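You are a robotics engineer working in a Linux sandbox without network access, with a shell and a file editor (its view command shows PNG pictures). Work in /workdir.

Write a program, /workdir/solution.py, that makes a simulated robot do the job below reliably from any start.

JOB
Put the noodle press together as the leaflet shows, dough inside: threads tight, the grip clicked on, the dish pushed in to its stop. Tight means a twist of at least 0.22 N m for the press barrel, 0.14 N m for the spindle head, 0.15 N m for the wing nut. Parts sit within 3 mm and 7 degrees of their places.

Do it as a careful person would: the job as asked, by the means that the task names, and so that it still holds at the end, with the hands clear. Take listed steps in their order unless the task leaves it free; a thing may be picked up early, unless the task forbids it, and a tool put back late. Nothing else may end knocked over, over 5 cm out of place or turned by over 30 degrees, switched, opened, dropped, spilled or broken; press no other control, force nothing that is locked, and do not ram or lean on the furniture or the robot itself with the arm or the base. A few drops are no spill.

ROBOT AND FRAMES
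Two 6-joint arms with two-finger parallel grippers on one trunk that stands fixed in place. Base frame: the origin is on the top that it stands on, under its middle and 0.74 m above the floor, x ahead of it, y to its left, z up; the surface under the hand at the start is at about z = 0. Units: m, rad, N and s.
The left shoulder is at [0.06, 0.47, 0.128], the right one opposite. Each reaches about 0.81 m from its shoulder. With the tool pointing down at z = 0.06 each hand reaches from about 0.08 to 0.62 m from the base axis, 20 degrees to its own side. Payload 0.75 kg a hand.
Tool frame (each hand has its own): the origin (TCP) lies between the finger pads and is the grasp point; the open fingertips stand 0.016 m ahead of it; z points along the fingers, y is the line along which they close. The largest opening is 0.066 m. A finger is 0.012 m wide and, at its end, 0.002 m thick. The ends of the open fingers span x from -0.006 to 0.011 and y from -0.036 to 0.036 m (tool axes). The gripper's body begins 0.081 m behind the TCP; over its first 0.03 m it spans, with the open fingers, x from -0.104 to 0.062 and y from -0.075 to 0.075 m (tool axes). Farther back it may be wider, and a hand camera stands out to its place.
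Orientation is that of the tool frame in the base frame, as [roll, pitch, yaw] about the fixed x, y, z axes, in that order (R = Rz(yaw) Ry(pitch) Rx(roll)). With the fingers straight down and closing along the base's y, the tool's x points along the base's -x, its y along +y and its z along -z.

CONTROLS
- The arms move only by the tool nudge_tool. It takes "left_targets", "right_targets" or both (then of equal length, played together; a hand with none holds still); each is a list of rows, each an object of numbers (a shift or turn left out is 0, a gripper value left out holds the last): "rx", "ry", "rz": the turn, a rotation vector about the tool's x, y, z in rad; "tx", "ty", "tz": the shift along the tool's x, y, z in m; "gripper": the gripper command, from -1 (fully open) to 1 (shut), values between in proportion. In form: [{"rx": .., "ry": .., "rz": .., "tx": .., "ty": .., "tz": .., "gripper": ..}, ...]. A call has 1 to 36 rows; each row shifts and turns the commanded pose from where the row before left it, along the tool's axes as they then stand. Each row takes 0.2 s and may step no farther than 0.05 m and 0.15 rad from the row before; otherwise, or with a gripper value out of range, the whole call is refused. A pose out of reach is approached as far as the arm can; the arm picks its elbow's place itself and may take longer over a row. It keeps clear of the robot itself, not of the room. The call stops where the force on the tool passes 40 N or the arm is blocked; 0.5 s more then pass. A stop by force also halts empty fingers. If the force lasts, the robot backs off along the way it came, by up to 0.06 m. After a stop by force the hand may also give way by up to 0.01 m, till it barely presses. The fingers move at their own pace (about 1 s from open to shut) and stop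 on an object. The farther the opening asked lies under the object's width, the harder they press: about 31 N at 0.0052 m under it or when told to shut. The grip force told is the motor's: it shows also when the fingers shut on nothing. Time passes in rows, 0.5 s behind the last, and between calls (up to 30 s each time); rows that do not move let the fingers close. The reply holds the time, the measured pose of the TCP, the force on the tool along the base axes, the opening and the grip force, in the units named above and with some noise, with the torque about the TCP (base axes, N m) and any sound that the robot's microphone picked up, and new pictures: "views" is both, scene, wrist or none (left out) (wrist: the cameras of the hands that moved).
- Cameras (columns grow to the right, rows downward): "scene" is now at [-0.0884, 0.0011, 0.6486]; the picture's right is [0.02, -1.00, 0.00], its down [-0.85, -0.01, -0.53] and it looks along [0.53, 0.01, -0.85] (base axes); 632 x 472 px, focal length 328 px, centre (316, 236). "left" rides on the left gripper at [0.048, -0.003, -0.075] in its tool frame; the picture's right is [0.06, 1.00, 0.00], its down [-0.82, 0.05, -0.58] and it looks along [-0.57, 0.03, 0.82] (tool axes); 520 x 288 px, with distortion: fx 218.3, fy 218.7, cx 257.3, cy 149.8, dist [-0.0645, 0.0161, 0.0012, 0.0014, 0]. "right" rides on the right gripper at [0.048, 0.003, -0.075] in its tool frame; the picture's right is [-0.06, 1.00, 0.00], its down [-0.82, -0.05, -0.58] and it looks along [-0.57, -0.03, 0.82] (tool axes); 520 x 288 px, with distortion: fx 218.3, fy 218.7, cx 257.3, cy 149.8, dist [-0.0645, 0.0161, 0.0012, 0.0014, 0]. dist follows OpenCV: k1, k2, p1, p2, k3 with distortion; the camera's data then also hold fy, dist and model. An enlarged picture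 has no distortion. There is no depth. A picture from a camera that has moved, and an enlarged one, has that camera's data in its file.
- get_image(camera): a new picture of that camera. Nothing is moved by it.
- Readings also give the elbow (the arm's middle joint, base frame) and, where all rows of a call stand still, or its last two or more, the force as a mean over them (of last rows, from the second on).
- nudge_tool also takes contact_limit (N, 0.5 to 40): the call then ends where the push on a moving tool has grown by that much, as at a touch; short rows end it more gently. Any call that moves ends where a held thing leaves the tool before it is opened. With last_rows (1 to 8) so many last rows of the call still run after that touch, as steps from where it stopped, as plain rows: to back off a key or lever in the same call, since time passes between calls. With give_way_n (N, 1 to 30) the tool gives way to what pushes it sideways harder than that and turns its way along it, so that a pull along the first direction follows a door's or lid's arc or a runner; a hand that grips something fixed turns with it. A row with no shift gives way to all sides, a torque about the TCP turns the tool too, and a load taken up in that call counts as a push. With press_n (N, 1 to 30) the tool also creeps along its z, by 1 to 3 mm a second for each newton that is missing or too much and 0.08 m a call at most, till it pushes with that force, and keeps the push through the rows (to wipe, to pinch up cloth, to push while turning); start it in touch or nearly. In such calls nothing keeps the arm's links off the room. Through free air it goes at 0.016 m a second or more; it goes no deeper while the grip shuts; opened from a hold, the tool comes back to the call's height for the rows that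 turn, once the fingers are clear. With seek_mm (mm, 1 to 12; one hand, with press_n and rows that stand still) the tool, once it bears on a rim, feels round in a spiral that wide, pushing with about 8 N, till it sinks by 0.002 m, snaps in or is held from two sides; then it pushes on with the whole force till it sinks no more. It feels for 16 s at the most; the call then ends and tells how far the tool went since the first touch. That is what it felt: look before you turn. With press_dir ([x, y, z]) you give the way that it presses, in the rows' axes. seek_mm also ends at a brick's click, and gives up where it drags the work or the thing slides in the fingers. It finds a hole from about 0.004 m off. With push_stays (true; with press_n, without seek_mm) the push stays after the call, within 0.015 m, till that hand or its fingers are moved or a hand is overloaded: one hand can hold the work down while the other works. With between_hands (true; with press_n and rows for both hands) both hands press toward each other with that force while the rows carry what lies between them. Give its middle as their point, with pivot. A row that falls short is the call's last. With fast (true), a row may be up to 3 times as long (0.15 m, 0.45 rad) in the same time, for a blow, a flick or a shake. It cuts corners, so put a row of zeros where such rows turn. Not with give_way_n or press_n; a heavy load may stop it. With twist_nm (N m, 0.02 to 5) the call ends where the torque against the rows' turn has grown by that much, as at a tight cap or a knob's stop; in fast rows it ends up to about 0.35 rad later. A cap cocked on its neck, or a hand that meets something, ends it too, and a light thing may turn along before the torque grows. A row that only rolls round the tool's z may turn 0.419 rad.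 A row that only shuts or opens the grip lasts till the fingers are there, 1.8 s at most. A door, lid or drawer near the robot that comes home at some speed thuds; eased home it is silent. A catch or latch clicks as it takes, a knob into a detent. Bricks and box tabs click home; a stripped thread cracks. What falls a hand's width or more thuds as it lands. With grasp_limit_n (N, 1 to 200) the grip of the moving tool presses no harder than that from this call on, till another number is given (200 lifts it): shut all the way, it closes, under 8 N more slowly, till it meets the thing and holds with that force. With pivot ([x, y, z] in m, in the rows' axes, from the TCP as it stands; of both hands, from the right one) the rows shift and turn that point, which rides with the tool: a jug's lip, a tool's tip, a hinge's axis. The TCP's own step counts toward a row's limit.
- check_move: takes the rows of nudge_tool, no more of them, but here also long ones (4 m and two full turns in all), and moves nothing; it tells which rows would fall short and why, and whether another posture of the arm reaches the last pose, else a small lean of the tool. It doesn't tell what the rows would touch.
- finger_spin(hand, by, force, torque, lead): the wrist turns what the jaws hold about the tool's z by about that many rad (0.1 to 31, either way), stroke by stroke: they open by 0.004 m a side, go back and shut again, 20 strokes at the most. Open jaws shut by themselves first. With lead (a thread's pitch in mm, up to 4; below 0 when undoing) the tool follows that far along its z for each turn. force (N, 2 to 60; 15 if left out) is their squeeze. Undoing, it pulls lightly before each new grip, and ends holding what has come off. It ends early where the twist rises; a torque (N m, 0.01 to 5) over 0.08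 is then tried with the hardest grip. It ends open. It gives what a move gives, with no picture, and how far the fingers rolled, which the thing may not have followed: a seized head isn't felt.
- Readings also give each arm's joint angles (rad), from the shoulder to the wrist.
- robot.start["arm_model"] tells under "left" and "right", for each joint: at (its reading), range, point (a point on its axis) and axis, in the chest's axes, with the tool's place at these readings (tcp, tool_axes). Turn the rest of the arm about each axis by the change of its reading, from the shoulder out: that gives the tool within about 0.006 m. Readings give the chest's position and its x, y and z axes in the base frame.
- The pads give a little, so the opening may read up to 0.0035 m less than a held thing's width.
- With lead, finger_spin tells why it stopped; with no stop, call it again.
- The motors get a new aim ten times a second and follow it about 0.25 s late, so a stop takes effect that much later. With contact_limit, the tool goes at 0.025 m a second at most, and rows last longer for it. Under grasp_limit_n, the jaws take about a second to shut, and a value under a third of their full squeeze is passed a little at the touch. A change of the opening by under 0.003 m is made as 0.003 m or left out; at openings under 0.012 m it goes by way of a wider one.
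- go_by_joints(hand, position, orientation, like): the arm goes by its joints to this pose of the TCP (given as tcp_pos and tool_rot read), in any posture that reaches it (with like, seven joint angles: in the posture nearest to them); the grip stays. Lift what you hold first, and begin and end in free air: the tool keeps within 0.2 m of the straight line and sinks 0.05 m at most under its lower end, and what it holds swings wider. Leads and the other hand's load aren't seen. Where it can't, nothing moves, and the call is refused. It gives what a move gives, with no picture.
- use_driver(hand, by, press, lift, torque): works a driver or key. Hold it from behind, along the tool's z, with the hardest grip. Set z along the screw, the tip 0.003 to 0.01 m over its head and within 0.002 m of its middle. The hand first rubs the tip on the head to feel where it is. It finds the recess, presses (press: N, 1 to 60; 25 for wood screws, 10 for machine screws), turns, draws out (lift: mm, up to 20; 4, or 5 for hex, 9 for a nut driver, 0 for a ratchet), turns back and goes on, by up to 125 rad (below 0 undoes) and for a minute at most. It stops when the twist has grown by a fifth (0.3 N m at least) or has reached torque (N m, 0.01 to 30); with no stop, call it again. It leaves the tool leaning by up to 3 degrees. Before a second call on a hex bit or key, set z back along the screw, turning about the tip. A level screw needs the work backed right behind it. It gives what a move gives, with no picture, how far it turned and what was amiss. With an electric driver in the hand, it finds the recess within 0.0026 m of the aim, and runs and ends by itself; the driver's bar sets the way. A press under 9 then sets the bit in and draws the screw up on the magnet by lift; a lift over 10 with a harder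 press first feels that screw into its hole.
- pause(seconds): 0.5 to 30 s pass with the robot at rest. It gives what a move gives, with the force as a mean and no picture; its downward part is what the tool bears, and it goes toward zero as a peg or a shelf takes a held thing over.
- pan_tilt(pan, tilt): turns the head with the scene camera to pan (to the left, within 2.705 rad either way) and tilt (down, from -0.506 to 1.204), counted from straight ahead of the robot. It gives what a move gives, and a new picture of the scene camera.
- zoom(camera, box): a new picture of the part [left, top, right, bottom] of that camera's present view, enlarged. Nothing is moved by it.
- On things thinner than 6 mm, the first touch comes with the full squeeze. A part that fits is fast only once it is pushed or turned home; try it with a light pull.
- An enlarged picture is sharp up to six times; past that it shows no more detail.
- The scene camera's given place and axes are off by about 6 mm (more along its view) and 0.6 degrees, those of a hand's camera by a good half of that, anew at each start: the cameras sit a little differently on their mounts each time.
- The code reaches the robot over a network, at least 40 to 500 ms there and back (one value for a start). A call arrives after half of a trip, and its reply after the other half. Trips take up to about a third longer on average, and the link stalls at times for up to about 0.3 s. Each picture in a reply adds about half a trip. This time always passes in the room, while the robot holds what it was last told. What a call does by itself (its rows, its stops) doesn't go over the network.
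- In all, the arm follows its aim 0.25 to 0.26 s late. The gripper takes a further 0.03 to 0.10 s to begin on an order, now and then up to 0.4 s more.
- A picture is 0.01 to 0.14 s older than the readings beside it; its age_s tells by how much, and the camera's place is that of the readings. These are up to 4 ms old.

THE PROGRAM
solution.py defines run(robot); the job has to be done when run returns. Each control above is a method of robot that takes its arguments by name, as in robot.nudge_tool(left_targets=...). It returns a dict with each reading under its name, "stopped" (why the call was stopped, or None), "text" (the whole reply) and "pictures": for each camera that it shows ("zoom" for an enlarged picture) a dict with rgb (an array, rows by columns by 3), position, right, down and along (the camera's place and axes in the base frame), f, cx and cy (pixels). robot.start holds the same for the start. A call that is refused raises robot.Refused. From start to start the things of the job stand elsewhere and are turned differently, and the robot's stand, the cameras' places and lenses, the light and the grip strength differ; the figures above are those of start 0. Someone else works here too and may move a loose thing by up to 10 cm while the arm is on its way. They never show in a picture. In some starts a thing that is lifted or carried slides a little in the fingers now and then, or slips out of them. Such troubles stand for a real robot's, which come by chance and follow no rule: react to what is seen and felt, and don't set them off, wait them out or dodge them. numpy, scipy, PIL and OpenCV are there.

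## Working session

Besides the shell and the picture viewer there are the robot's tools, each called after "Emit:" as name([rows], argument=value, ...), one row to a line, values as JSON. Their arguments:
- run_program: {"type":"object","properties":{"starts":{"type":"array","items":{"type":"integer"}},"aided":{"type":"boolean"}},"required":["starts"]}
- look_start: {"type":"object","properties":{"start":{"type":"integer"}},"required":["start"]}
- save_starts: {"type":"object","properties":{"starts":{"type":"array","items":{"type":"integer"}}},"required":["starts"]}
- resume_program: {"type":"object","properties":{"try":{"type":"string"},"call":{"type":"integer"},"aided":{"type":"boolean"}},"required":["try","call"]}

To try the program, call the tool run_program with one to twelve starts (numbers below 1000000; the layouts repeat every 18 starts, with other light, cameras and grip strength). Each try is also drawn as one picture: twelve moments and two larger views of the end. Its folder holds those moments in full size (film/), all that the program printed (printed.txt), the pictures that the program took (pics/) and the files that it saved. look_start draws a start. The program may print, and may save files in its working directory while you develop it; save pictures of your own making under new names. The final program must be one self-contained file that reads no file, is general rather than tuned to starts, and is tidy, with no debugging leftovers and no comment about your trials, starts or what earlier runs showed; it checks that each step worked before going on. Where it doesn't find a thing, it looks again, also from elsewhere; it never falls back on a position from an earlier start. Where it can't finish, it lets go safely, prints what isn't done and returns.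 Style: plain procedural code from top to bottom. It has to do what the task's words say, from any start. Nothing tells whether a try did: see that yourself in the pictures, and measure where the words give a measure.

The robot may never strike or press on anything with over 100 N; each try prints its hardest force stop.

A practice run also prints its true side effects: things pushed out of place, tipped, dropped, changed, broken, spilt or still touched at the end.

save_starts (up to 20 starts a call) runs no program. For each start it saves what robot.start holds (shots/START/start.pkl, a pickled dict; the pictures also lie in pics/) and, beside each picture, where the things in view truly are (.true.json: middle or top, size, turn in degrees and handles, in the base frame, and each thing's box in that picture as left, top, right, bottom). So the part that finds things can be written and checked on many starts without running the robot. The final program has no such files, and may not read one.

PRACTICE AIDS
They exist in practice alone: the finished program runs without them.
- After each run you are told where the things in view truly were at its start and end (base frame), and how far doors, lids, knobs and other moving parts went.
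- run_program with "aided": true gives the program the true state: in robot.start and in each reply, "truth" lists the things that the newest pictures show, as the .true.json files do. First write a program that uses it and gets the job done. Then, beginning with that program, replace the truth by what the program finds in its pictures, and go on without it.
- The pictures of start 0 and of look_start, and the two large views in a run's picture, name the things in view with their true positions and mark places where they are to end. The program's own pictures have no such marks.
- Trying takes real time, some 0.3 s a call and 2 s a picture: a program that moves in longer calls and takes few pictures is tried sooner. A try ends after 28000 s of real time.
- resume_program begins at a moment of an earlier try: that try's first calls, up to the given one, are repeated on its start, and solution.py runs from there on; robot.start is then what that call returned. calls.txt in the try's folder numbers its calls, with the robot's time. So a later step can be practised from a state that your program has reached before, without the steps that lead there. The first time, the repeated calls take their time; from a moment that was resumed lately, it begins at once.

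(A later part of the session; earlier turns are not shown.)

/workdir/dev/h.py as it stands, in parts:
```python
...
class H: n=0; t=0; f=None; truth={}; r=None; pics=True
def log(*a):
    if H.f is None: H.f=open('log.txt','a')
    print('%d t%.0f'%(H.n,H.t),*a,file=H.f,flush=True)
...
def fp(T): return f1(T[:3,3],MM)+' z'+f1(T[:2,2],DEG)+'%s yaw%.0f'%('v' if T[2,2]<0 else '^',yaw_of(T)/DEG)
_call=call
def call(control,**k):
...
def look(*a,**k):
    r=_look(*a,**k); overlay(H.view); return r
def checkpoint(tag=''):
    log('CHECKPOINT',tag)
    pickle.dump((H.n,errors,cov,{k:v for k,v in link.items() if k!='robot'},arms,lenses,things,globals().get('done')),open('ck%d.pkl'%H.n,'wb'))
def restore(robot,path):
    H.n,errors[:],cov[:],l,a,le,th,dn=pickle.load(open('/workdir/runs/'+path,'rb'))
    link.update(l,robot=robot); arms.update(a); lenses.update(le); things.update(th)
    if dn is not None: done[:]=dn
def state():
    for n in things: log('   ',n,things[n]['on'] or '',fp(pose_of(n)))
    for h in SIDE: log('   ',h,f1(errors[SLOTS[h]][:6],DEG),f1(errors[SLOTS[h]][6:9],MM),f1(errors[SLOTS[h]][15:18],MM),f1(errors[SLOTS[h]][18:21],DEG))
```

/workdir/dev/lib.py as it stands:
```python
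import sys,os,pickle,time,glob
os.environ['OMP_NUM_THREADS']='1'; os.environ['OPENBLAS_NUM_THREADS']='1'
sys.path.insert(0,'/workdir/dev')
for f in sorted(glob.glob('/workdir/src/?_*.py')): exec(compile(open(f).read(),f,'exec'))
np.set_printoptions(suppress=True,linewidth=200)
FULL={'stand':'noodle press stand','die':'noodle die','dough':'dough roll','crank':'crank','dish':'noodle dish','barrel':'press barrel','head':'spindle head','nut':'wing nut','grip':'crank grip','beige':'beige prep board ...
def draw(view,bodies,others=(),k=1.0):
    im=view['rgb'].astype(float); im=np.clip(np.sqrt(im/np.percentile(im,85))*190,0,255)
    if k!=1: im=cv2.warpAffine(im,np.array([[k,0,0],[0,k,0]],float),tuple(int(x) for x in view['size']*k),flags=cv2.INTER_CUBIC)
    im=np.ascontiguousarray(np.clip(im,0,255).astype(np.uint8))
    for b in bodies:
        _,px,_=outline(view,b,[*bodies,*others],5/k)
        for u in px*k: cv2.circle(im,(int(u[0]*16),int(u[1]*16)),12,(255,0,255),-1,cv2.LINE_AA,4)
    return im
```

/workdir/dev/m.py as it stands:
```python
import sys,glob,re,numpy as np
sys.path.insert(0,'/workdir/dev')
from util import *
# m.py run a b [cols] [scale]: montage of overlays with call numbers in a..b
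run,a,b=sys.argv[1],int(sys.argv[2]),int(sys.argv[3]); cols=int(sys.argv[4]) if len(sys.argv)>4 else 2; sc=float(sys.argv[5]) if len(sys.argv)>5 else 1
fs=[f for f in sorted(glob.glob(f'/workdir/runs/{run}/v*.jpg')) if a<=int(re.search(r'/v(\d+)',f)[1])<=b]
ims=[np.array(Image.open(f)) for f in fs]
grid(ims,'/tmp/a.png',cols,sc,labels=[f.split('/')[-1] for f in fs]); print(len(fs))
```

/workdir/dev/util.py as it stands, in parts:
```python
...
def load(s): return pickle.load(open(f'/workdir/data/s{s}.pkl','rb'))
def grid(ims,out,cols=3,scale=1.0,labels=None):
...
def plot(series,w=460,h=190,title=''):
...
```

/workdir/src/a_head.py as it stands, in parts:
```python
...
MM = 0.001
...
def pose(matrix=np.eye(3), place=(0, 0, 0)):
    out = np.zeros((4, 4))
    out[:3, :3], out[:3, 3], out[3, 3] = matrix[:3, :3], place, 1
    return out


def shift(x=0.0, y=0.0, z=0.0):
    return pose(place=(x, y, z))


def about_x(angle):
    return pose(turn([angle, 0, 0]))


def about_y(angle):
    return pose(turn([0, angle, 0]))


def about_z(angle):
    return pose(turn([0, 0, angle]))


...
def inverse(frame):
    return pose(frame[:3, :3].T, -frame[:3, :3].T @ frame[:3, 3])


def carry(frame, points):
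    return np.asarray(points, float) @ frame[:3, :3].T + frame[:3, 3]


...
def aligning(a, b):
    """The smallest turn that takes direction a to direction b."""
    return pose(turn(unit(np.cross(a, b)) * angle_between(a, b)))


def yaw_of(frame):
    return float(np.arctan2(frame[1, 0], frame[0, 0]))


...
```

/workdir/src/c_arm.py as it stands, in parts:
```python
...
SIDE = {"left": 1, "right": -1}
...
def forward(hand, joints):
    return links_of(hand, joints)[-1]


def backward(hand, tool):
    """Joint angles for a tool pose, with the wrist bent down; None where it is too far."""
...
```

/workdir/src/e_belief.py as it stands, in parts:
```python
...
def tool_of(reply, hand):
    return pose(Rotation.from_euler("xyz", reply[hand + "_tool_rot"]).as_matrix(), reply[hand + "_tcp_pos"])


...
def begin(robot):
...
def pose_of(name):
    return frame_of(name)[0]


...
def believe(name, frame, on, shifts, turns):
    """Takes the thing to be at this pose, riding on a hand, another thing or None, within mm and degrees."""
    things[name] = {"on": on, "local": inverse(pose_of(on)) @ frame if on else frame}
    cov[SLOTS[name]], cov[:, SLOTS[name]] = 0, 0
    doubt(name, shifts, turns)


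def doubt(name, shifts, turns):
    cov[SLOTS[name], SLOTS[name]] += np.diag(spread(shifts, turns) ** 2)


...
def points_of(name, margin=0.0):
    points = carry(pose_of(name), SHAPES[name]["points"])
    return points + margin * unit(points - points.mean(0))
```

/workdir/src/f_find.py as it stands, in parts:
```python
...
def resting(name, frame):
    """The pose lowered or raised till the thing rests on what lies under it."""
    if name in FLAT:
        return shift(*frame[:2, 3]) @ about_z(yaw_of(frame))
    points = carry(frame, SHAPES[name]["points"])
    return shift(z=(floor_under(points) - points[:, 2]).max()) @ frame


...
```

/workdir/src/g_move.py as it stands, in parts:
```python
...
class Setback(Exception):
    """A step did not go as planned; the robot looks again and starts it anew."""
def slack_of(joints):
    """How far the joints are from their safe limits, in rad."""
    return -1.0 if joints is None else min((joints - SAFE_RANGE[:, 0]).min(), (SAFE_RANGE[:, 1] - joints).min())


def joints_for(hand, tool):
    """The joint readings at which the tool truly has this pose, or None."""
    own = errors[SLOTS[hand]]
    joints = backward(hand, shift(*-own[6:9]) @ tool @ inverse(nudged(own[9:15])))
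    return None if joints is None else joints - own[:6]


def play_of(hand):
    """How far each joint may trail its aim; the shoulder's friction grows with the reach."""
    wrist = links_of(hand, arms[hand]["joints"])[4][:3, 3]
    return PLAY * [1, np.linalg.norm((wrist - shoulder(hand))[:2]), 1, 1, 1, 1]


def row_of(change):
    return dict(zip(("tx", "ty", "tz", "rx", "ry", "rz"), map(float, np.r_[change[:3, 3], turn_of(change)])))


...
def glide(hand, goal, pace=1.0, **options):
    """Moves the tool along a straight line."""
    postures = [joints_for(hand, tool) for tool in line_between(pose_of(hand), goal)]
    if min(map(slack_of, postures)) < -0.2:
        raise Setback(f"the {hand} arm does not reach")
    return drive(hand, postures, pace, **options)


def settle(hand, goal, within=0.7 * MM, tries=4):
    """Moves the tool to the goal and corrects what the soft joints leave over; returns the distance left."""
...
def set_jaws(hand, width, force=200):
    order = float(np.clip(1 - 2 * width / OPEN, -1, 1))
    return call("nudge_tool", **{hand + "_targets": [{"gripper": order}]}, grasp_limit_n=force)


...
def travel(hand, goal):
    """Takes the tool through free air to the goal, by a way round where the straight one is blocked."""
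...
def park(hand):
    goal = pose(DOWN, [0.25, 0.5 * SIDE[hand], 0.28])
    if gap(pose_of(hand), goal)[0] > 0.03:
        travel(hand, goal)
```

View /tmp/a.png

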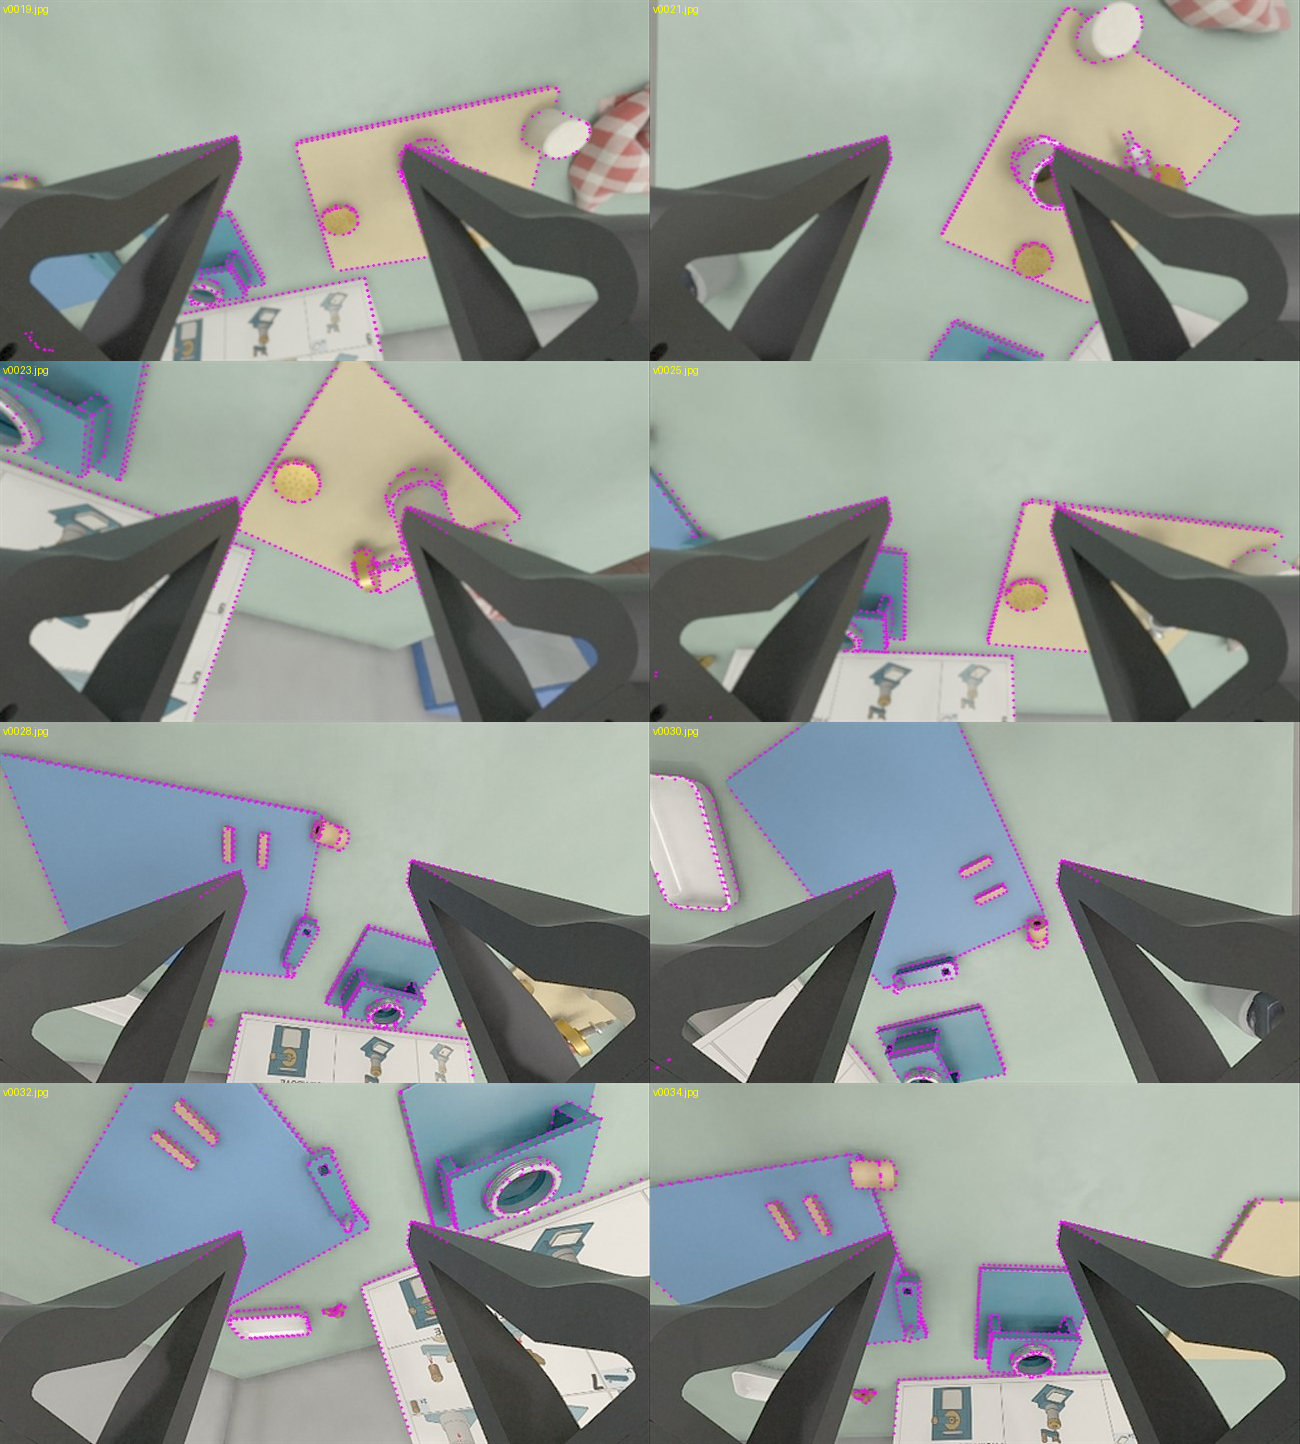

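```bash
cd /workdir && cat > src/h_hold.py <<'E'


# ---------------------------------------------------------------- taking and setting down

PINCH = np.array([1.5, 0, 9]) * MM


def grasp_at(point, azimuth, tilt, roll=0.0):
    """The tool's pose in a thing's frame that pinches it at the point (mm); tilt 0 is from straight above."""
    return shift(*np.array(point) * MM) @ about_z(azimuth) @ about_x(roll) @ about_y(tilt) @ DOWN @ shift(*-PINCH)


def reattach(name, on, shifts, turns):
    believe(name, pose_of(name), on, shifts, turns)


def take(hand, name, grasp, width, force=200):
    """Closes the hand on a thing, looking at it twice on the way."""
    set_jaws(hand, min(OPEN, width + 22 * MM))
    travel(hand, pose_of(name) @ grasp @ shift(z=-0.07))
    for back in (0.07, 0.03):
        doubt(name, [1, 1, 0], [0, 0, 1])
        settle(hand, pose_of(name) @ grasp @ shift(z=-back), 3 * MM, 2)
        if name not in look(hand, points_of(name, 0.02)):
            raise Setback(f"the {name} is not where it was")
    settle(hand, pose_of(name) @ grasp)
    set_jaws(hand, 0, force)
    if not -5 * MM < arms[hand]["width"] - width < 3 * MM:
        raise Setback(f"the {name} is not between the fingers")
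    offset = (inverse(pose_of(hand)) @ pose_of(name) @ grasp)[1, 3]
    believe(name, shift(*-offset * pose_of(hand)[:3, 1]) @ pose_of(name), hand, 1.0, 2.0)


def tool_for(name, frame):
    """The pose of the carrying tool that puts the thing at this pose."""
    return frame @ inverse(things[name]["local"])


def check_hold(hand, name):
    doubt(name, [1.5, 0.3, 1.5], [1, 3, 1])
    if name not in look(hand, points_of(name, 0.02)):
        raise Setback(f"the {name} has left the fingers")


def let_go(hand, name, on, shifts, turns, back=0.06):
    reattach(name, on, shifts, turns)
    set_jaws(hand, min(OPEN, arms[hand]["width"] + 16 * MM))
    glide(hand, pose_of(hand) @ shift(z=-back))
E
cat > solution.py <<'E'
exec(open('/workdir/dev/h.py').read())
def azim(name,yaw): return yaw*DEG-yaw_of(pose_of(name))
def run(robot):
    restore(robot,'010_start0/ck35.pkl')
    h='right'
    g=grasp_at([0,0,54],azim('stand',50),-16*DEG)
    log(slack_of(joints_for(h,pose_of('stand')@g)))
    take(h,'stand',g,49*MM)
    goal=shift(0.27,-0.03,0.003)@about_z(yaw_of(pose_of('stand'))+20*DEG)
    settle(h,tool_for('stand',goal),3*MM,2)
    glide(h,shift(z=-pose_of('stand')[2,3])@pose_of(h))
    F=resting('stand',pose_of('stand')); believe('stand',F,None,[3,3,0.3],[.1,.1,3]); let_go(h,'stand',None,[3,3,0.3],[.1,.1,3]); look(h); state()
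    g=grasp_at([0,0,54],azim('stand',-30),0)
    take(h,'stand',g,49*MM)
    goal=shift(0.21,-0.025,0.003)@about_z(-80*DEG)
    settle(h,tool_for('stand',goal),3*MM,2)
    F=resting('stand',pose_of('stand')); believe('stand',F,None,[3,3,0.3],[.1,.1,3]); let_go(h,'stand',None,[3,3,0.3],[.1,.1,3]); look(h)
    park(h); look('scene',points_of('stand',0.02)); state(); checkpoint('stand')
    h='left'
    take(h,'die',grasp_at([0,0,11],azim('die',0),0),48.2*MM)
    glide(h,shift(z=0.04)@pose_of(h)); check_hold(h,'die'); log(fp(things['die']['local']))
    def seat(z): 
        F=pose_of('die'); S=pose_of('stand')
        return tool_for('die',shift(*carry(S,[0,0,z]))@aligning(F[:3,2],UP)@pose(F))
    travel(h,seat(0.09))
    for z in (0.075,0.062):
        settle(h,seat(z)); look(h,np.vstack([points_of('die',0.03)])); look('scene',points_of('die',0.03))
        log('rel',fp(inverse(pose_of('stand'))@pose_of('die')))
    checkpoint('die above')
    for z in (0.058,0.055,0.053,0.052):
        settle(h,seat(z),tries=2); log('rel',fp(inverse(pose_of('stand'))@pose_of('die')))
    look(h,points_of('die',0.03)); log('rel',fp(inverse(pose_of('stand'))@pose_of('die')))
    let_go(h,'die','stand',1,2,0.04); look(h,points_of('die',0.03)); log('rel',fp(things['die']['local']))
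    park(h); look('scene',points_of('die',0.02)); log('rel',fp(things['die']['local'])); checkpoint('die')
E
```

```text
(no output)
```

Emit:
resume_program(try="010_start0", call=35)

```text
start 0: the program crashed; ended at 139 s after 50 calls; force stops 0; side effects: none; picture: runs/011_start0/film.png
truly, at the start (base frame, m): noodle press stand middle [0.419, -0.041, 0.028], turned -96.0 degrees; noodle die middle [0.396, 0.175, 0.013], turned 13.0 degrees; dough roll middle [0.338, 0.42, 0.027], turned 34.0 degrees; crank middle [0.376, -0.182, 0.025], turned -9.0 degrees; noodle dish middle [0.542, -0.417, 0.01], turned 153.0 degrees; press barrel middle [0.342, 0.291, 0.046], turned 86.0 degrees; spindle head middle [0.434, 0.331, 0.037], turned 147.0 degrees; wing nut middle [0.574, -0.302, 0.009], turned -91.0 degrees; crank grip middle [0.23, -0.18, 0.015], turned 140.0 degrees; beige prep board middle [0.402, 0.286, 0.004], turned -94.0 degrees; blue prep board middle [0.339, -0.323, 0.008], turned -86.0 degrees; noodle press leaflet middle [0.639, -0.028, 0.133], turned -90.0 degrees
truly, at the end (base frame, m): noodle press stand middle [0.242, -0.024, 0.028], turned -73.0 degrees; noodle die middle [0.247, 0.065, 0.009], turned 18.0 degrees; dough roll middle [0.338, 0.42, 0.027], turned 34.0 degrees; crank middle [0.376, -0.182, 0.025], turned -9.0 degrees; noodle dish middle [0.542, -0.417, 0.01], turned 153.0 degrees; press barrel middle [0.342, 0.291, 0.046], turned 86.0 degrees; spindle head middle [0.435, 0.332, 0.037], turned 59.0 degrees; wing nut middle [0.574, -0.302, 0.009], turned -91.0 degrees; crank grip middle [0.23, -0.18, 0.015], turned 140.0 degrees; blue prep board middle [0.339, -0.323, 0.008], turned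 -86.0 degrees; beige prep board middle [0.402, 0.286, 0.004], turned -94.0 degrees; noodle press leaflet middle [0.639, -0.028, 0.133], turned -90.0 degrees
Traceback (most recent call last):
  File "solution.py", line 25, in run
    travel(h,seat(0.09))
    ~~~~~~^^^^^^^^^^^^^^
  File "/workdir/src/g_move.py", line 181, in travel
    raise Setback(f"the {hand} arm was stopped on its way")
<run_path>.Setback: the left arm was stopped on its way
```

```bash
cd /workdir; cut -c1-220 runs/011_start0/log.txt | grep -v -E "^[0-9]+ t[0-9]+     (beige|blue|leaflet|dish|head|dough|barrel|crank|grip|nut) "; head -3 runs/011_start0/calls.txt; tail -2 runs/011_start0/calls.txt; python dev/m.py 011_start0 0 99 3 0.75
```

```text
35 t0 0.484185475954772
36 t64   R nudge 1 {'grasp_limit_n': 200} [249.6 -499.3 277.0] z[0.2 1.1]v yaw-180 F [4.8 0.2 4.3] Mz-0.04 w65.9/0 
37 t69   R nudge 20  [416.8 -58.6 122.4] z[8.9 11.1]v yaw-130 F [-8.6 -10.3 -2.1] Mz0.10 w65.9/0 
38 t70   R nudge 2  [421.0 -57.0 125.1] z[9.8 11.7]v yaw-130 F [-4.1 -3.3 -4.3] Mz-0.16 w65.9/0 
39 t71   R nudge 2  [423.5 -57.2 125.6] z[10.0 12.0]v yaw-130 F [5.2 7.5 -0.9] Mz-0.09 w65.9/0 
40 t71     see right finger 0.87/0.0 cam 0.1/0.01
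40 t71     see right stand 0.69/3.3 beige 0.85/3.7 cam 2.2/0.32
41 t73   R nudge 5  [428.5 -51.9 89.2] z[9.8 11.9]v yaw-130 F [0.9 0.2 4.5] Mz0.08 w65.9/0 
42 t74   R nudge 2  [427.9 -51.9 87.0] z[9.6 11.6]v yaw-130 F [-7.7 -9.8 -2.9] Mz0.12 w65.9/0 
43 t74     see right finger 0.85/0.0 cam 0.0/0.00
43 t74     see right stand 0.73/0.3 beige 0.82/0.9 cam 0.4/0.15
44 t76   R nudge 4  [435.4 -42.8 63.9] z[10.3 11.9]v yaw-130 F [-7.0 -9.1 -0.6] Mz-0.03 w65.9/0 
45 t77   R nudge 2  [435.9 -41.3 64.0] z[10.4 12.4]v yaw-130 F [9.6 12.5 -0.9] Mz0.04 w65.9/0 
46 t78   R nudge 2  [434.6 -42.5 62.6] z[10.3 12.2]v yaw-130 F [10.6 13.5 -1.4] Mz0.09 w65.9/0 
47 t79   R nudge 2  [433.2 -44.4 62.8] z[10.1 12.1]v yaw-130 F [9.0 11.3 -1.0] Mz0.03 w65.9/0 
48 t80   R nudge 1 {'grasp_limit_n': 200} [432.8 -45.0 62.9] z[10.2 12.0]v yaw-130 F [6.0 8.3 1.0] Mz-0.02 w48.8/31 
49 t85   R nudge 18  [302.2 -50.7 63.8] z[7.4 13.8]v yaw-113 F [17.2 7.2 1.1] Mz-0.07 w49.2/31 
50 t86   R nudge 5  [263.5 -33.0 64.9] z[5.1 14.4]v yaw-110 F [6.2 -7.4 -4.6] Mz-0.05 w49.2/31 
51 t87   R nudge 2  [260.1 -31.1 65.8] z[4.9 14.7]v yaw-109 F [8.4 0.8 7.0] Mz-0.18 w48.8/31 
52 t88   R nudge 1 {'grasp_limit_n': 200} [252.3 -27.8 65.4] z[4.6 14.9]v yaw-108 F [4.2 -4.9 3.2] Mz-0.19 w65.9/3 
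53 t90   R nudge 8  [226.0 -35.0 124.6] z[3.5 15.7]v yaw-106 F [0.2 1.0 -6.2] Mz0.01 w64.8/0 
54 t90     see right finger 0.85/0.0 cam 0.0/0.00
54 t90     see right stand 0.75/7.6 beige 0.87/1.2 head 0.76/1.3 barrel 0.75/1.3 die 0.64/1.3 cam 2.3/0.05
54 t90     stand  [262.2 -25.3 0.0] z[0.0 0.1]^ yaw-169
54 t90     die  [390.7 175.2 8.3] z[0.3 0.3]^ yaw-1
54 t90     left [-0.2 -0.1 -0.3 0.4 1.6 -0.3] [-3.6 -1.7 1.5] [1.7 -0.5 -3.2] [0.0 -0.1 0.1]
54 t90     right [-1.4 -0.2 0.2 5.0 -1.1 -0.5] [-9.6 -7.0 0.4] [0.4 -0.7 -2.7] [0.3 -0.3 -0.0]
55 t92   R nudge 1 {'grasp_limit_n': 200} [225.7 -37.0 124.3] z[3.4 15.7]v yaw-106 F [-0.2 0.3 -5.4] Mz0.04 w64.8/0 
56 t96   R nudge 18  [263.4 -24.5 136.9] z[-0.0 0.1]v yaw150 F [-4.7 -12.7 -2.9] Mz0.10 w64.8/0 
57 t97   R nudge 2  [264.5 -24.4 136.3] z[0.2 0.5]v yaw150 F [4.8 14.4 1.8] Mz0.04 w64.8/0 
58 t98   R nudge 2  [263.7 -26.3 132.6] z[-0.1 0.0]v yaw150 F [-1.5 -3.8 1.1] Mz0.07 w64.8/0 
59 t98     see right finger 0.91/0.0 cam 0.0/0.01
59 t98     see right stand 0.73/1.3 blue 0.59/1.7 grip 0.79/1.0 cam 1.7/0.77
60 t100   R nudge 5  [264.5 -25.0 94.3] z[0.2 0.2]v yaw150 F [1.9 0.9 2.5] Mz0.11 w64.8/0 
61 t100     see right finger 0.91/0.0 cam 0.0/0.00
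61 t100     see right stand 0.71/0.3 grip 0.70/0.1 cam 0.6/0.16
62 t102   R nudge 5  [263.2 -23.4 65.1] z[-0.1 -0.0]v yaw150 F [0.1 0.8 3.2] Mz-0.09 w64.8/0 
63 t103   R nudge 2  [263.0 -24.3 60.4] z[-0.1 -0.0]v yaw151 F [5.4 14.9 -1.0] Mz-0.11 w64.8/0 
64 t104   R nudge 2  [264.0 -24.1 62.6] z[0.4 0.2]v yaw151 F [0.9 6.5 -4.6] Mz-0.11 w64.8/0 
65 t105   R nudge 2  [263.9 -25.7 62.0] z[0.0 -0.3]v yaw151 F [-5.1 -11.7 -0.6] Mz-0.04 w64.8/0 
66 t107   R nudge 1 {'grasp_limit_n': 200} [264.6 -24.9 62.1] z[0.0 -0.0]v yaw151 F [-4.5 -8.1 -0.3] Mz0.01 w49.6/31 
67 t112   R nudge 21  [208.2 -25.5 65.3] z[0.1 -0.0]v yaw-121 F [-0.3 2.3 -0.9] Mz-0.15 w0.0/22 stopped in row 21 (right hand): the held thing left the tool; the commanded pose is now the measured one
67 t112     > stopped in row 21 (right hand): the held thing left the tool; the commanded pose is now the measured one
68 t113   R nudge 1 {'grasp_limit_n': 200} [208.4 -25.1 65.5] z[0.2 0.1]v yaw-121 F [1.4 5.6 2.0] Mz0.00 w15.9/0 
69 t115   R nudge 7  [208.4 -26.5 124.3] z[0.0 -0.3]v yaw-121 F [0.3 0.5 -5.1] Mz-0.05 w15.9/0 
70 t115     see right finger 0.82/0.0 cam 0.0/0.00
70 t115     see right beige 0.91/0.5 die 0.77/0.4 cam 0.1/0.05
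71 t120   R nudge 21  [250.3 -500.1 275.8] z[0.4 1.6]v yaw-180 F [5.0 0.0 3.2] Mz-0.05 w15.9/0 
72 t120     see scene blue 0.51/0.5 grip 0.78/0.2 cam 0.1/0.00
72 t120     stand  [207.3 -27.1 0.0] z[0.0 0.0]^ yaw-80
72 t120     die  [390.6 175.1 8.3] z[0.3 0.3]^ yaw-1
72 t120     left [-0.2 -0.1 -0.3 0.5 1.6 -0.3] [-3.5 -1.8 1.6] [1.7 -0.5 -3.2] [0.0 -0.1 0.1]
72 t120     right [-1.5 -0.1 0.1 5.2 -1.0 -0.6] [-9.1 -7.3 0.7] [0.6 -0.6 -2.6] [0.4 -0.5 -0.0]
72 t120 CHECKPOINT stand
73 t121   L nudge 1 {'grasp_limit_n': 200} [247.2 498.3 278.8] z[-0.2 -1.4]v yaw-180 F [2.2 -0.4 -0.4] Mz0.05 w65.9/0 
74 t125   L nudge 16  [390.2 176.2 94.0] z[-1.1 0.7]v yaw180 F [-7.9 8.2 -0.8] Mz-0.09 w65.9/0 
75 t126   L nudge 2  [393.5 175.7 93.3] z[-0.3 0.1]v yaw180 F [6.4 -7.4 0.6] Mz0.09 w65.9/0 
76 t127   L nudge 2  [392.5 175.7 93.7] z[-0.9 -0.0]v yaw180 F [-1.5 0.1 -6.0] Mz0.09 w65.9/0 
77 t127     see left finger 0.85/0.0 cam 0.1/0.02
77 t127     see left beige 0.86/1.3 die 0.72/1.5 cam 1.3/0.11
78 t129   L nudge 5  [393.1 176.0 59.7] z[-0.3 -0.2]v yaw180 F [2.2 -0.3 3.9] Mz0.06 w65.9/0 
79 t129     see left finger 0.88/0.0 cam 0.1/0.01
79 t129     see left beige 0.89/0.4 die 0.70/0.4 cam 0.4/0.06
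80 t131   L nudge 5  [393.2 174.9 28.8] z[-0.1 0.0]v yaw179 F [1.3 -0.7 3.8] Mz-0.06 w65.9/0 
81 t132   L nudge 2  [392.7 175.0 28.4] z[-0.1 0.0]v yaw179 F [7.5 -5.2 -2.2] Mz-0.13 w65.9/0 
82 t133   L nudge 1 {'grasp_limit_n': 200} [390.9 174.8 27.4] z[-0.2 -0.1]v yaw179 F [7.4 -6.0 -0.3] Mz-0.10 w47.0/31 
83 t135   L nudge 6  [388.5 176.8 62.5] z[-0.8 0.5]v yaw179 F [0.5 0.9 -8.0] Mz-0.03 w47.0/31 
84 t135     see left finger 0.90/0.0 cam 0.0/0.01
84 t135     see left die 0.81/0.7 cam 0.0/0.00
84 t135     see left beige 0.88/0.0 cam 0.0/0.00
84 t135 [0.7 0.1 18.2] z[-0.6 -0.5]v yaw-179
85 t139   L nudge 15  [242.0 0.7 129.2] z[1.7 0.1]v yaw179 F [0.3 0.0 0.7] Mz-0.07 w0.0/24 stopped in row 11 (left hand): the held thing left the tool; the commanded pose is now the measured one
85 t139     > stopped in row 11 (left hand): the held thing left the tool; the commanded pose is now the measured one
1 3.9 s nudge_tool
2 7.7 s nudge_tool
3 8.8 s pan_tilt
84 135.2 s zoom
85 138.9 s nudge_tool
10
```

View /tmp/a.png

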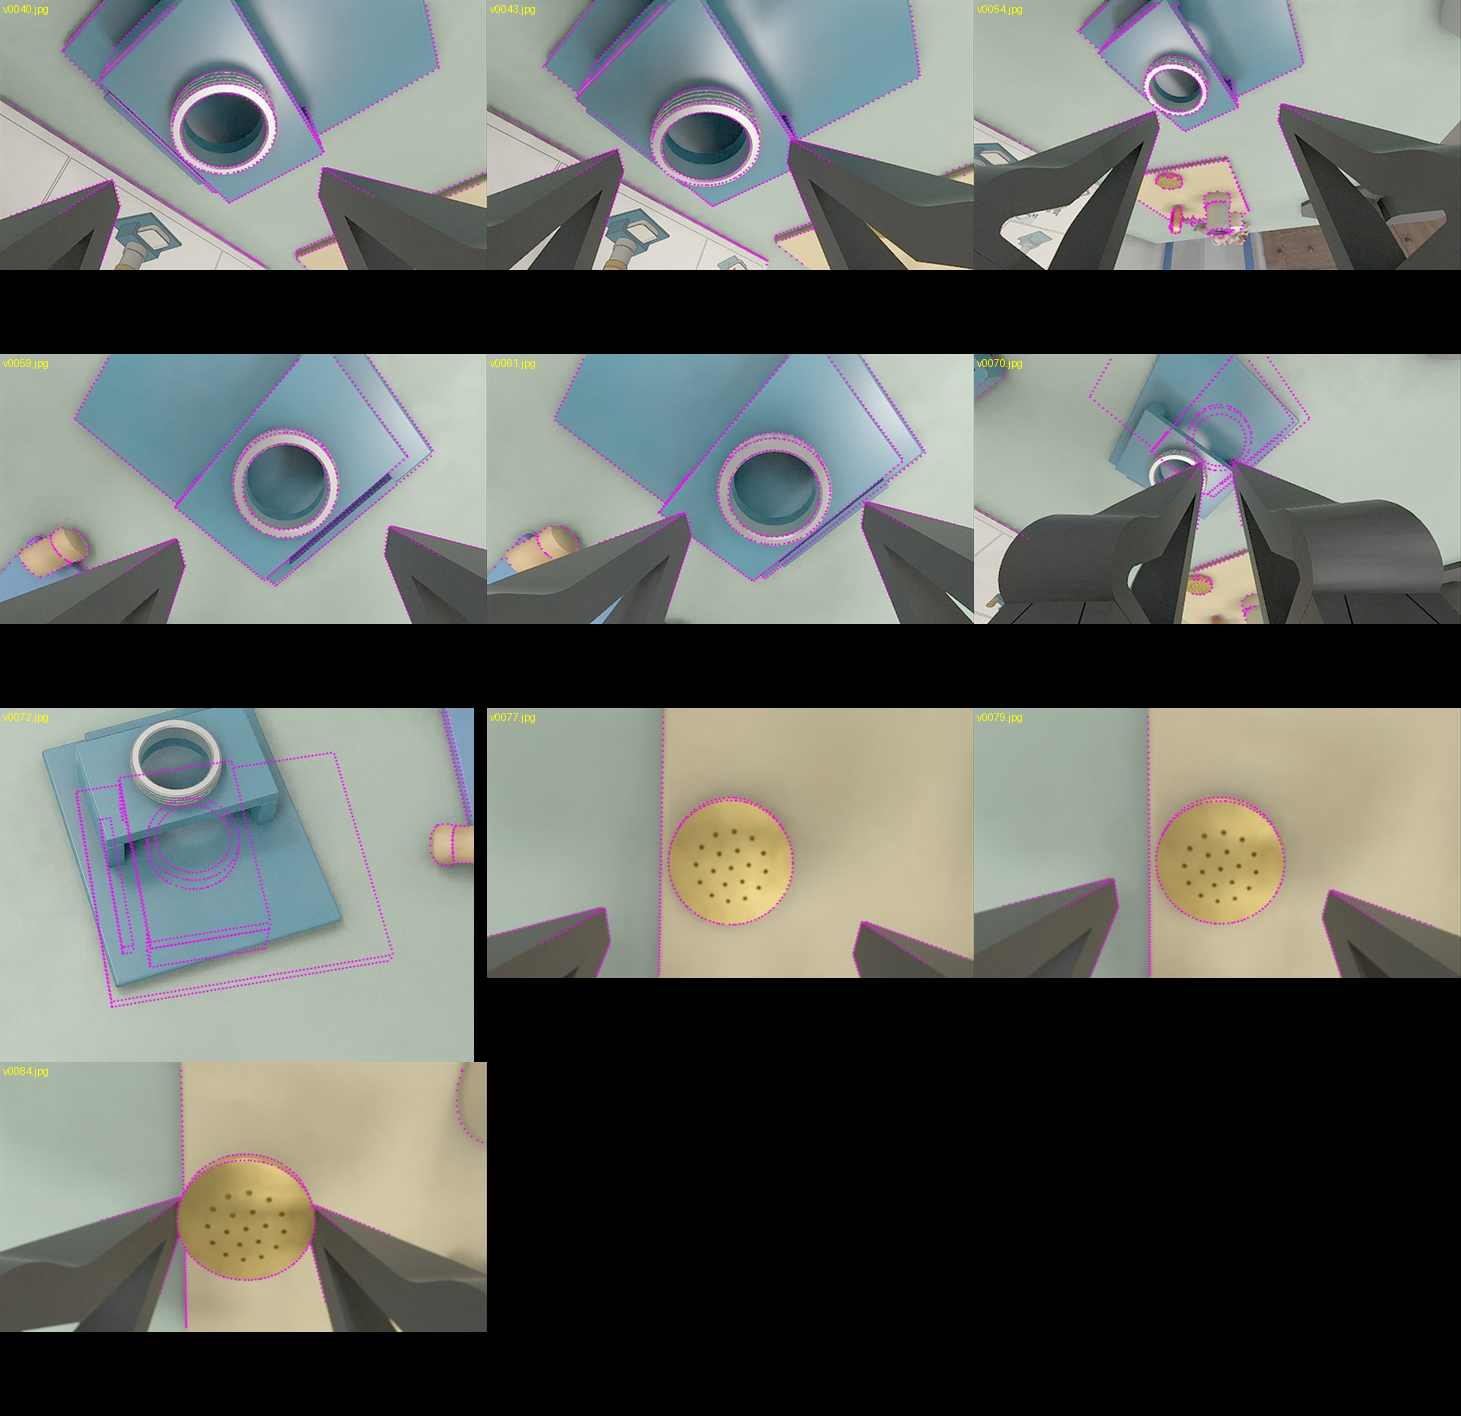

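```bash
cd /workdir && cat > solution.py <<'E'
exec(open('/workdir/dev/h.py').read())
def run(robot):
    begin(robot); rng=np.random.default_rng(int(abs(robot.start['left_tcp_pos'][0])*1e4)); out=[]
    call('pause',seconds=0.5)
    C={h:tool_of(H.r,h) for h in SIDE}; A={h:backward(h,C[h]) for h in SIDE}
    def go(seq,tag):
        R={}
        for h in SIDE:
            Ts=[forward(h,q) for q in [A[h]]+seq[h]]; A[h]=seq[h][-1]
            R[h+'_targets']=[row_of(inverse(a)@b) for a,b in zip(Ts,Ts[1:])]
        t=H.t; r=_call('nudge_tool',**R); H.t=r['t']
        out.append((tag,r['t'],seq,{h:arms[h]['joints'].copy() for h in SIDE}))
    home={'left':pose(DOWN,[0.22,0.0,0.16]),'right':pose(DOWN,[0.36,-0.25,0.12])}
    go({h:[A[h]+(backward(h,home[h])-A[h])*k/12 for k in range(1,13)] for h in SIDE},'home')
    P={h:np.zeros(3) for h in SIDE}
    for i in range(72):
        k=rng.choice([0.5,0.75,1.0]); hold=int(rng.choice([0,2,4])); centre=int(rng.choice([0,1]))
        size=rng.choice([1.5,4,15])*MM; seq={}; G={}
        for h in SIDE:
            P[h]=(P[h]+size*rng.normal(size=3)).clip(-0.025,0.025); G[h]=backward(h,shift(*P[h])@home[h])
            lead=k*play_of(h)*np.sign(G[h]-arms[h]['joints'])*(np.abs(G[h]-arms[h]['joints'])>0.0006)
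            seq[h]=[arms[h]['joints']+lead,(arms[h]['joints']+G[h])/2+lead]+[G[h]+lead]*(1+hold)+[G[h]]*centre
        go(seq,(k,hold,centre,size,G))
        if i%2: go({h:[A[h]]*int(3+4*(i%4==1)) for h in SIDE},'wait')
    pickle.dump(out,open('data.pkl','wb'))
E
```

```text
(no output)
```

Emit:
run_program(starts=[0,5])

```text
start 0: the program ran to its end; ended at 188 s after 110 calls; force stops 0; side effects: none; picture: runs/012_start0/film.png
truly, at the start (base frame, m): noodle press stand middle [0.419, -0.041, 0.028], turned -96.0 degrees; noodle die middle [0.396, 0.175, 0.013], turned 13.0 degrees; dough roll middle [0.338, 0.42, 0.027], turned 34.0 degrees; crank middle [0.376, -0.182, 0.025], turned -9.0 degrees; noodle dish middle [0.542, -0.417, 0.01], turned 153.0 degrees; press barrel middle [0.342, 0.291, 0.046], turned 86.0 degrees; spindle head middle [0.434, 0.331, 0.037], turned 147.0 degrees; wing nut middle [0.574, -0.302, 0.009], turned -91.0 degrees; crank grip middle [0.23, -0.18, 0.015], turned 140.0 degrees; beige prep board middle [0.402, 0.286, 0.004], turned -94.0 degrees; blue prep board middle [0.339, -0.323, 0.008], turned -86.0 degrees; noodle press leaflet middle [0.639, -0.028, 0.133], turned -90.0 degrees
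truly, at the end (base frame, m): noodle press stand middle [0.419, -0.041, 0.028], turned -96.0 degrees; noodle die middle [0.396, 0.175, 0.013], turned 13.0 degrees; dough roll middle [0.338, 0.42, 0.027], turned 34.0 degrees; crank middle [0.376, -0.182, 0.025], turned -9.0 degrees; noodle dish middle [0.542, -0.417, 0.01], turned 153.0 degrees; press barrel middle [0.342, 0.291, 0.046], turned 86.0 degrees; spindle head middle [0.434, 0.331, 0.037], turned 147.0 degrees; wing nut middle [0.574, -0.302, 0.009], turned -91.0 degrees; crank grip middle [0.23, -0.18, 0.015], turned 140.0 degrees; blue prep board middle [0.339, -0.323, 0.008], turned -86.0 degrees; noodle press leaflet middle [0.639, -0.028, 0.133], turned -90.0 degrees; beige prep board middle [0.402, 0.286, 0.004], turned -94.0 degrees

start 5: the program ran to its end; ended at 190 s after 110 calls; force stops 0; side effects: none; picture: runs/012_start5/film.png
truly, at the start (base frame, m): noodle press stand middle [0.427, -0.063, 0.028], turned 66.0 degrees; noodle die middle [0.61, 0.185, 0.005], turned 82.0 degrees; dough roll middle [0.276, 0.34, 0.027], turned 58.0 degrees; crank middle [0.508, -0.282, 0.01], turned -91.0 degrees; noodle dish middle [0.281, -0.381, 0.018], turned 63.0 degrees; press barrel middle [0.382, 0.165, 0.036], turned 10.0 degrees; spindle head middle [0.369, 0.248, 0.037], turned -11.0 degrees; wing nut middle [0.452, -0.431, 0.016], turned -103.0 degrees; crank grip middle [0.393, -0.212, 0.019], turned 68.0 degrees; beige prep board middle [0.349, 0.216, 0.004], turned -93.0 degrees; blue prep board middle [0.365, -0.311, 0.008], turned -90.0 degrees; noodle press leaflet middle [0.643, -0.075, 0.133], turned -90.0 degrees; napkin middle [0.393, 0.503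, 0.019], its own corners [[0.388, 0.517, 0.001], [0.329, 0.432, 0.001], [0.484, 0.466, 0.001], [0.448, 0.63, -0.017]], 23% lying open
truly, at the end (base frame, m): noodle press stand middle [0.427, -0.063, 0.028], turned 66.0 degrees; noodle die middle [0.61, 0.185, 0.005], turned 82.0 degrees; dough roll middle [0.276, 0.34, 0.027], turned 58.0 degrees; crank middle [0.508, -0.282, 0.01], turned -91.0 degrees; noodle dish middle [0.281, -0.381, 0.018], turned 63.0 degrees; press barrel middle [0.382, 0.165, 0.036], turned 10.0 degrees; spindle head middle [0.369, 0.248, 0.037], turned -11.0 degrees; wing nut middle [0.452, -0.431, 0.016], turned -103.0 degrees; crank grip middle [0.393, -0.212, 0.019], turned 68.0 degrees; blue prep board middle [0.365, -0.311, 0.008], turned -90.0 degrees; beige prep board middle [0.349, 0.216, 0.004], turned -93.0 degrees; noodle press leaflet middle [0.643, -0.075, 0.133], turned -90.0 degrees
```

```bash
cd /workdir && cat > /tmp/t.py <<'E'
exec(open('/workdir/src/a_head.py').read().split('# ---------------------------------------------------------------- shapes')[0]); exec(open('/workdir/src/c_arm.py').read())
import pickle,sys; sys.path.insert(0,'/workdir/dev'); from util import *
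np.set_printoptions(suppress=True,linewidth=200,precision=2)
from collections import defaultdict
R=defaultdict(list); W=defaultdict(list); ims=[]
for s in (0,5):
    D=pickle.load(open(f'/workdir/runs/012_start{s}/data.pkl','rb'))
    for i,(tag,t,seq,q) in enumerate(D):
        if tag=='home': continue
        for h in SIDE:
            if tag=='wait':
                p=D[i-1]; G=p[0][4][h]
                W[p[0][2]].append(np.r_[(forward(h,q[h])-forward(h,p[3][h]))[:3,3]/MM,(forward(h,q[h])-forward(h,G))[:3,3]/MM])
            else:
                G=tag[4][h]; e=(forward(h,q[h])-forward(h,G))[:3,3]/MM; sg=np.sign(G-D[i-1][3][h])
                R[tag[0],tag[1],tag[2]].append(np.r_[e,(q[h]-G)*sg*1000,(q[h]-G)*1000,tag[3]/MM,sg,h=='left',s,np.abs(G-D[i-1][3][h])*1000])
for k in sorted(R):
    a=np.array(R[k]); print(k,len(a),'rms',np.sqrt((a[:,:3]**2).mean(0)),'over',a[:,3:9].mean(0),'sd',a[:,3:9].std(0))
for k in W: a=np.array(W[k]); print('wait centre',k,np.sqrt((a**2).mean(0)))
for h in (1,0):
  for j in (0,1,2):
    S=[]
    for kk,c in ((0.5,(255,0,0)),(0.75,(0,160,0)),(1.0,(0,0,255))):
        a=np.vstack([R[k] for k in R if k[0]==kk]); a=a[a[:,22]==h]
        S.append((np.sqrt(a[:,24+j])*a[:,16+j],a[:,9+j],c,0))
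    ims.append(plot(S,title=f'left={h} joint {j}: err vs sqrt(move)',h=260))
grid(ims,'/tmp/a.png',3)
E
python /tmp/t.py
```

```text
(np.float64(0.5), 0, 0) 18 rms [1.14 1.41 2.8 ] over [-1.47 -4.45 -3.37 -7.96 -1.89 -2.  ] sd [2.43 4.92 3.85 2.99 3.73 5.22]
(np.float64(0.5), 0, 1) 4 rms [2.17 0.58 3.84] over [ -4.44  -8.5   -2.72 -10.41  -0.09  -5.8 ] sd [3.18 4.75 1.35 2.05 1.57 6.53]
(np.float64(0.5), 2, 0) 14 rms [1.18 1.37 1.91] over [-2.42 -1.96 -4.51 -7.67 -2.28 -3.55] sd [2.18 4.22 3.46 3.   2.54 4.87]
(np.float64(0.5), 2, 1) 20 rms [1.43 1.04 2.37] over [-1.68 -2.36 -2.37 -9.13 -1.69 -3.48] sd [2.1  4.91 2.92 2.21 3.38 3.77]
(np.float64(0.5), 4, 0) 30 rms [1.23 1.24 2.88] over [-1.87 -4.14 -2.19 -8.76  0.58 -2.91] sd [2.55 5.74 5.11 2.92 3.95 5.48]
(np.float64(0.5), 4, 1) 20 rms [1.1  1.04 2.35] over [-2.5  -2.29 -0.91 -6.23  0.21 -4.56] sd [1.9  4.85 3.1  2.65 3.64 3.95]
(np.float64(0.75), 0, 0) 8 rms [0.97 0.74 2.45] over [-1.68 -1.46 -2.37 -8.4   0.2  -3.33] sd [2.56 3.86 2.99 2.78 2.49 4.67]
(np.float64(0.75), 0, 1) 14 rms [1.37 0.92 3.67] over [-2.4  -4.8  -2.67 -8.14 -1.23 -4.1 ] sd [2.76 7.63 4.89 2.94 3.34 5.26]
(np.float64(0.75), 2, 0) 14 rms [1.13 0.77 2.62] over [-1.65 -3.2  -0.71 -7.33 -0.28 -3.79] sd [2.2  5.41 4.43 2.76 4.41 4.25]
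(np.float64(0.75), 2, 1) 18 rms [0.84 1.13 2.09] over [-0.85 -0.88 -0.96 -7.41  1.36 -0.71] sd [2.84 5.59 4.35 2.39 4.62 6.05]
(np.float64(0.75), 4, 0) 10 rms [1.08 0.83 2.77] over [-1.65  0.09 -0.35 -8.53 -0.93 -2.17] sd [2.18 4.85 4.1  1.55 4.39 6.07]
(np.float64(0.75), 4, 1) 20 rms [0.95 0.69 2.32] over [-0.68 -1.04  0.36 -7.27  0.28 -1.82] sd [2.5  4.67 2.65 2.51 3.85 4.28]
(np.float64(1.0), 0, 0) 16 rms [0.87 0.85 1.99] over [-0.5  -0.44  0.56 -8.89  1.13 -1.55] sd [2.97 3.79 3.76 2.63 3.55 6.2 ]
(np.float64(1.0), 0, 1) 20 rms [1.15 1.06 2.69] over [-1.19 -3.68 -1.72 -7.03 -0.18 -2.33] sd [2.55 5.11 4.63 2.34 3.48 4.93]
(np.float64(1.0), 2, 0) 4 rms [1.23 0.9  3.19] over [-0.25  8.2   5.71 -5.96  4.96 -1.69] sd [0.84 8.79 8.55 1.75 5.21 3.54]
(np.float64(1.0), 2, 1) 18 rms [0.95 0.78 2.27] over [-0.5  -1.31  0.03 -6.96 -1.03 -0.69] sd [2.97 4.22 4.29 3.38 2.95 5.51]
(np.float64(1.0), 4, 0) 22 rms [0.99 0.62 1.97] over [-0.97 -0.79 -0.14 -7.12 -1.58 -2.57] sd [2.2  4.29 4.41 3.02 3.29 4.69]
(np.float64(1.0), 4, 1) 18 rms [1.11 0.72 2.44] over [-0.73  0.11  1.43 -6.32  0.13 -1.59] sd [1.98 5.68 3.45 2.59 2.82 4.22]
wait centre 1 [0.13 0.19 0.16 1.16 0.89 2.53]
wait centre 0 [0.21 0.2  0.31 1.11 0.97 2.45]
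```

View /tmp/a.png

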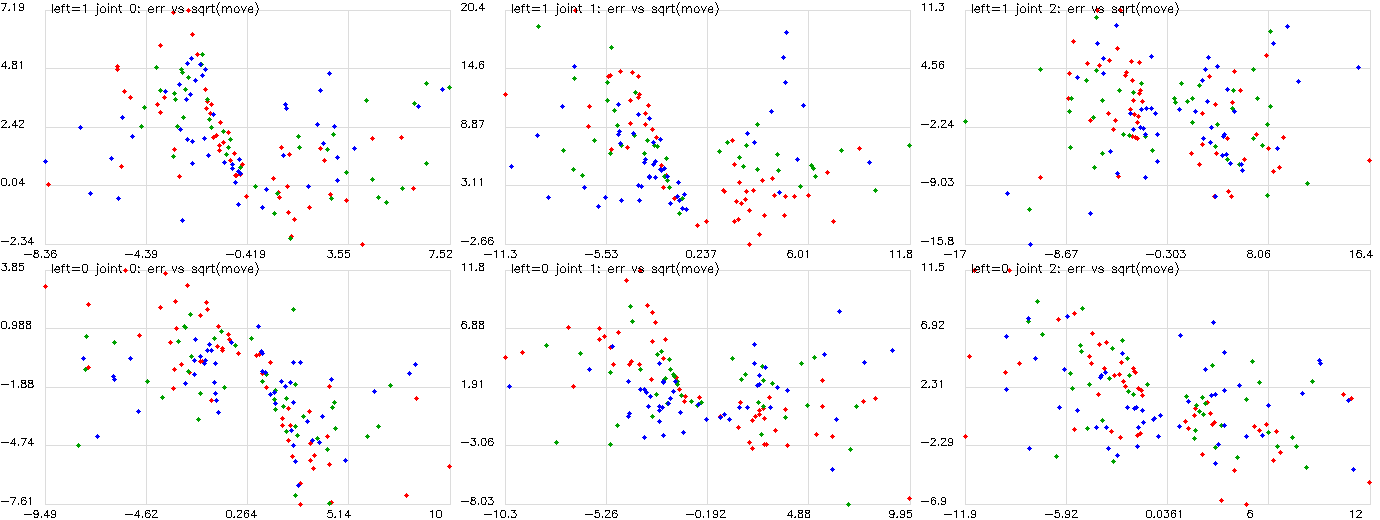

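```bash
cd /workdir && cat > /tmp/t2.py <<'E'
exec(open('/tmp/t.py').read().split('from collections')[0])
ims=[]
for s,h in ((0,'left'),(0,'right'),(5,'left')):
    D=pickle.load(open(f'/workdir/runs/012_start{s}/data.pkl','rb')); rows=[]
    for i,(tag,t,seq,q) in enumerate(D):
        if tag in('home','wait'): continue
        aim=seq[h][2]; rows.append(np.r_[(aim-q[h])*1000,(q[h]-D[i-1][3][h])*1000,i,tag[1]])
    a=np.array(rows)
    for j in (0,1,2,3):
        ims.append(plot([(np.sign(b[:,6+j])*np.sqrt(np.abs(b[:,6+j])),b[:,j],c,0) for b,c in ((a[:24],(255,0,0)),(a[24:48],(0,160,0)),(a[48:],(0,0,255)))],title=f'{s} {h} j{j}: lag vs sqrt(moved)',h=260,w=380))
grid(ims,'/tmp/a.png',4)
E
python /tmp/t2.py
```

```text
(no output)
```

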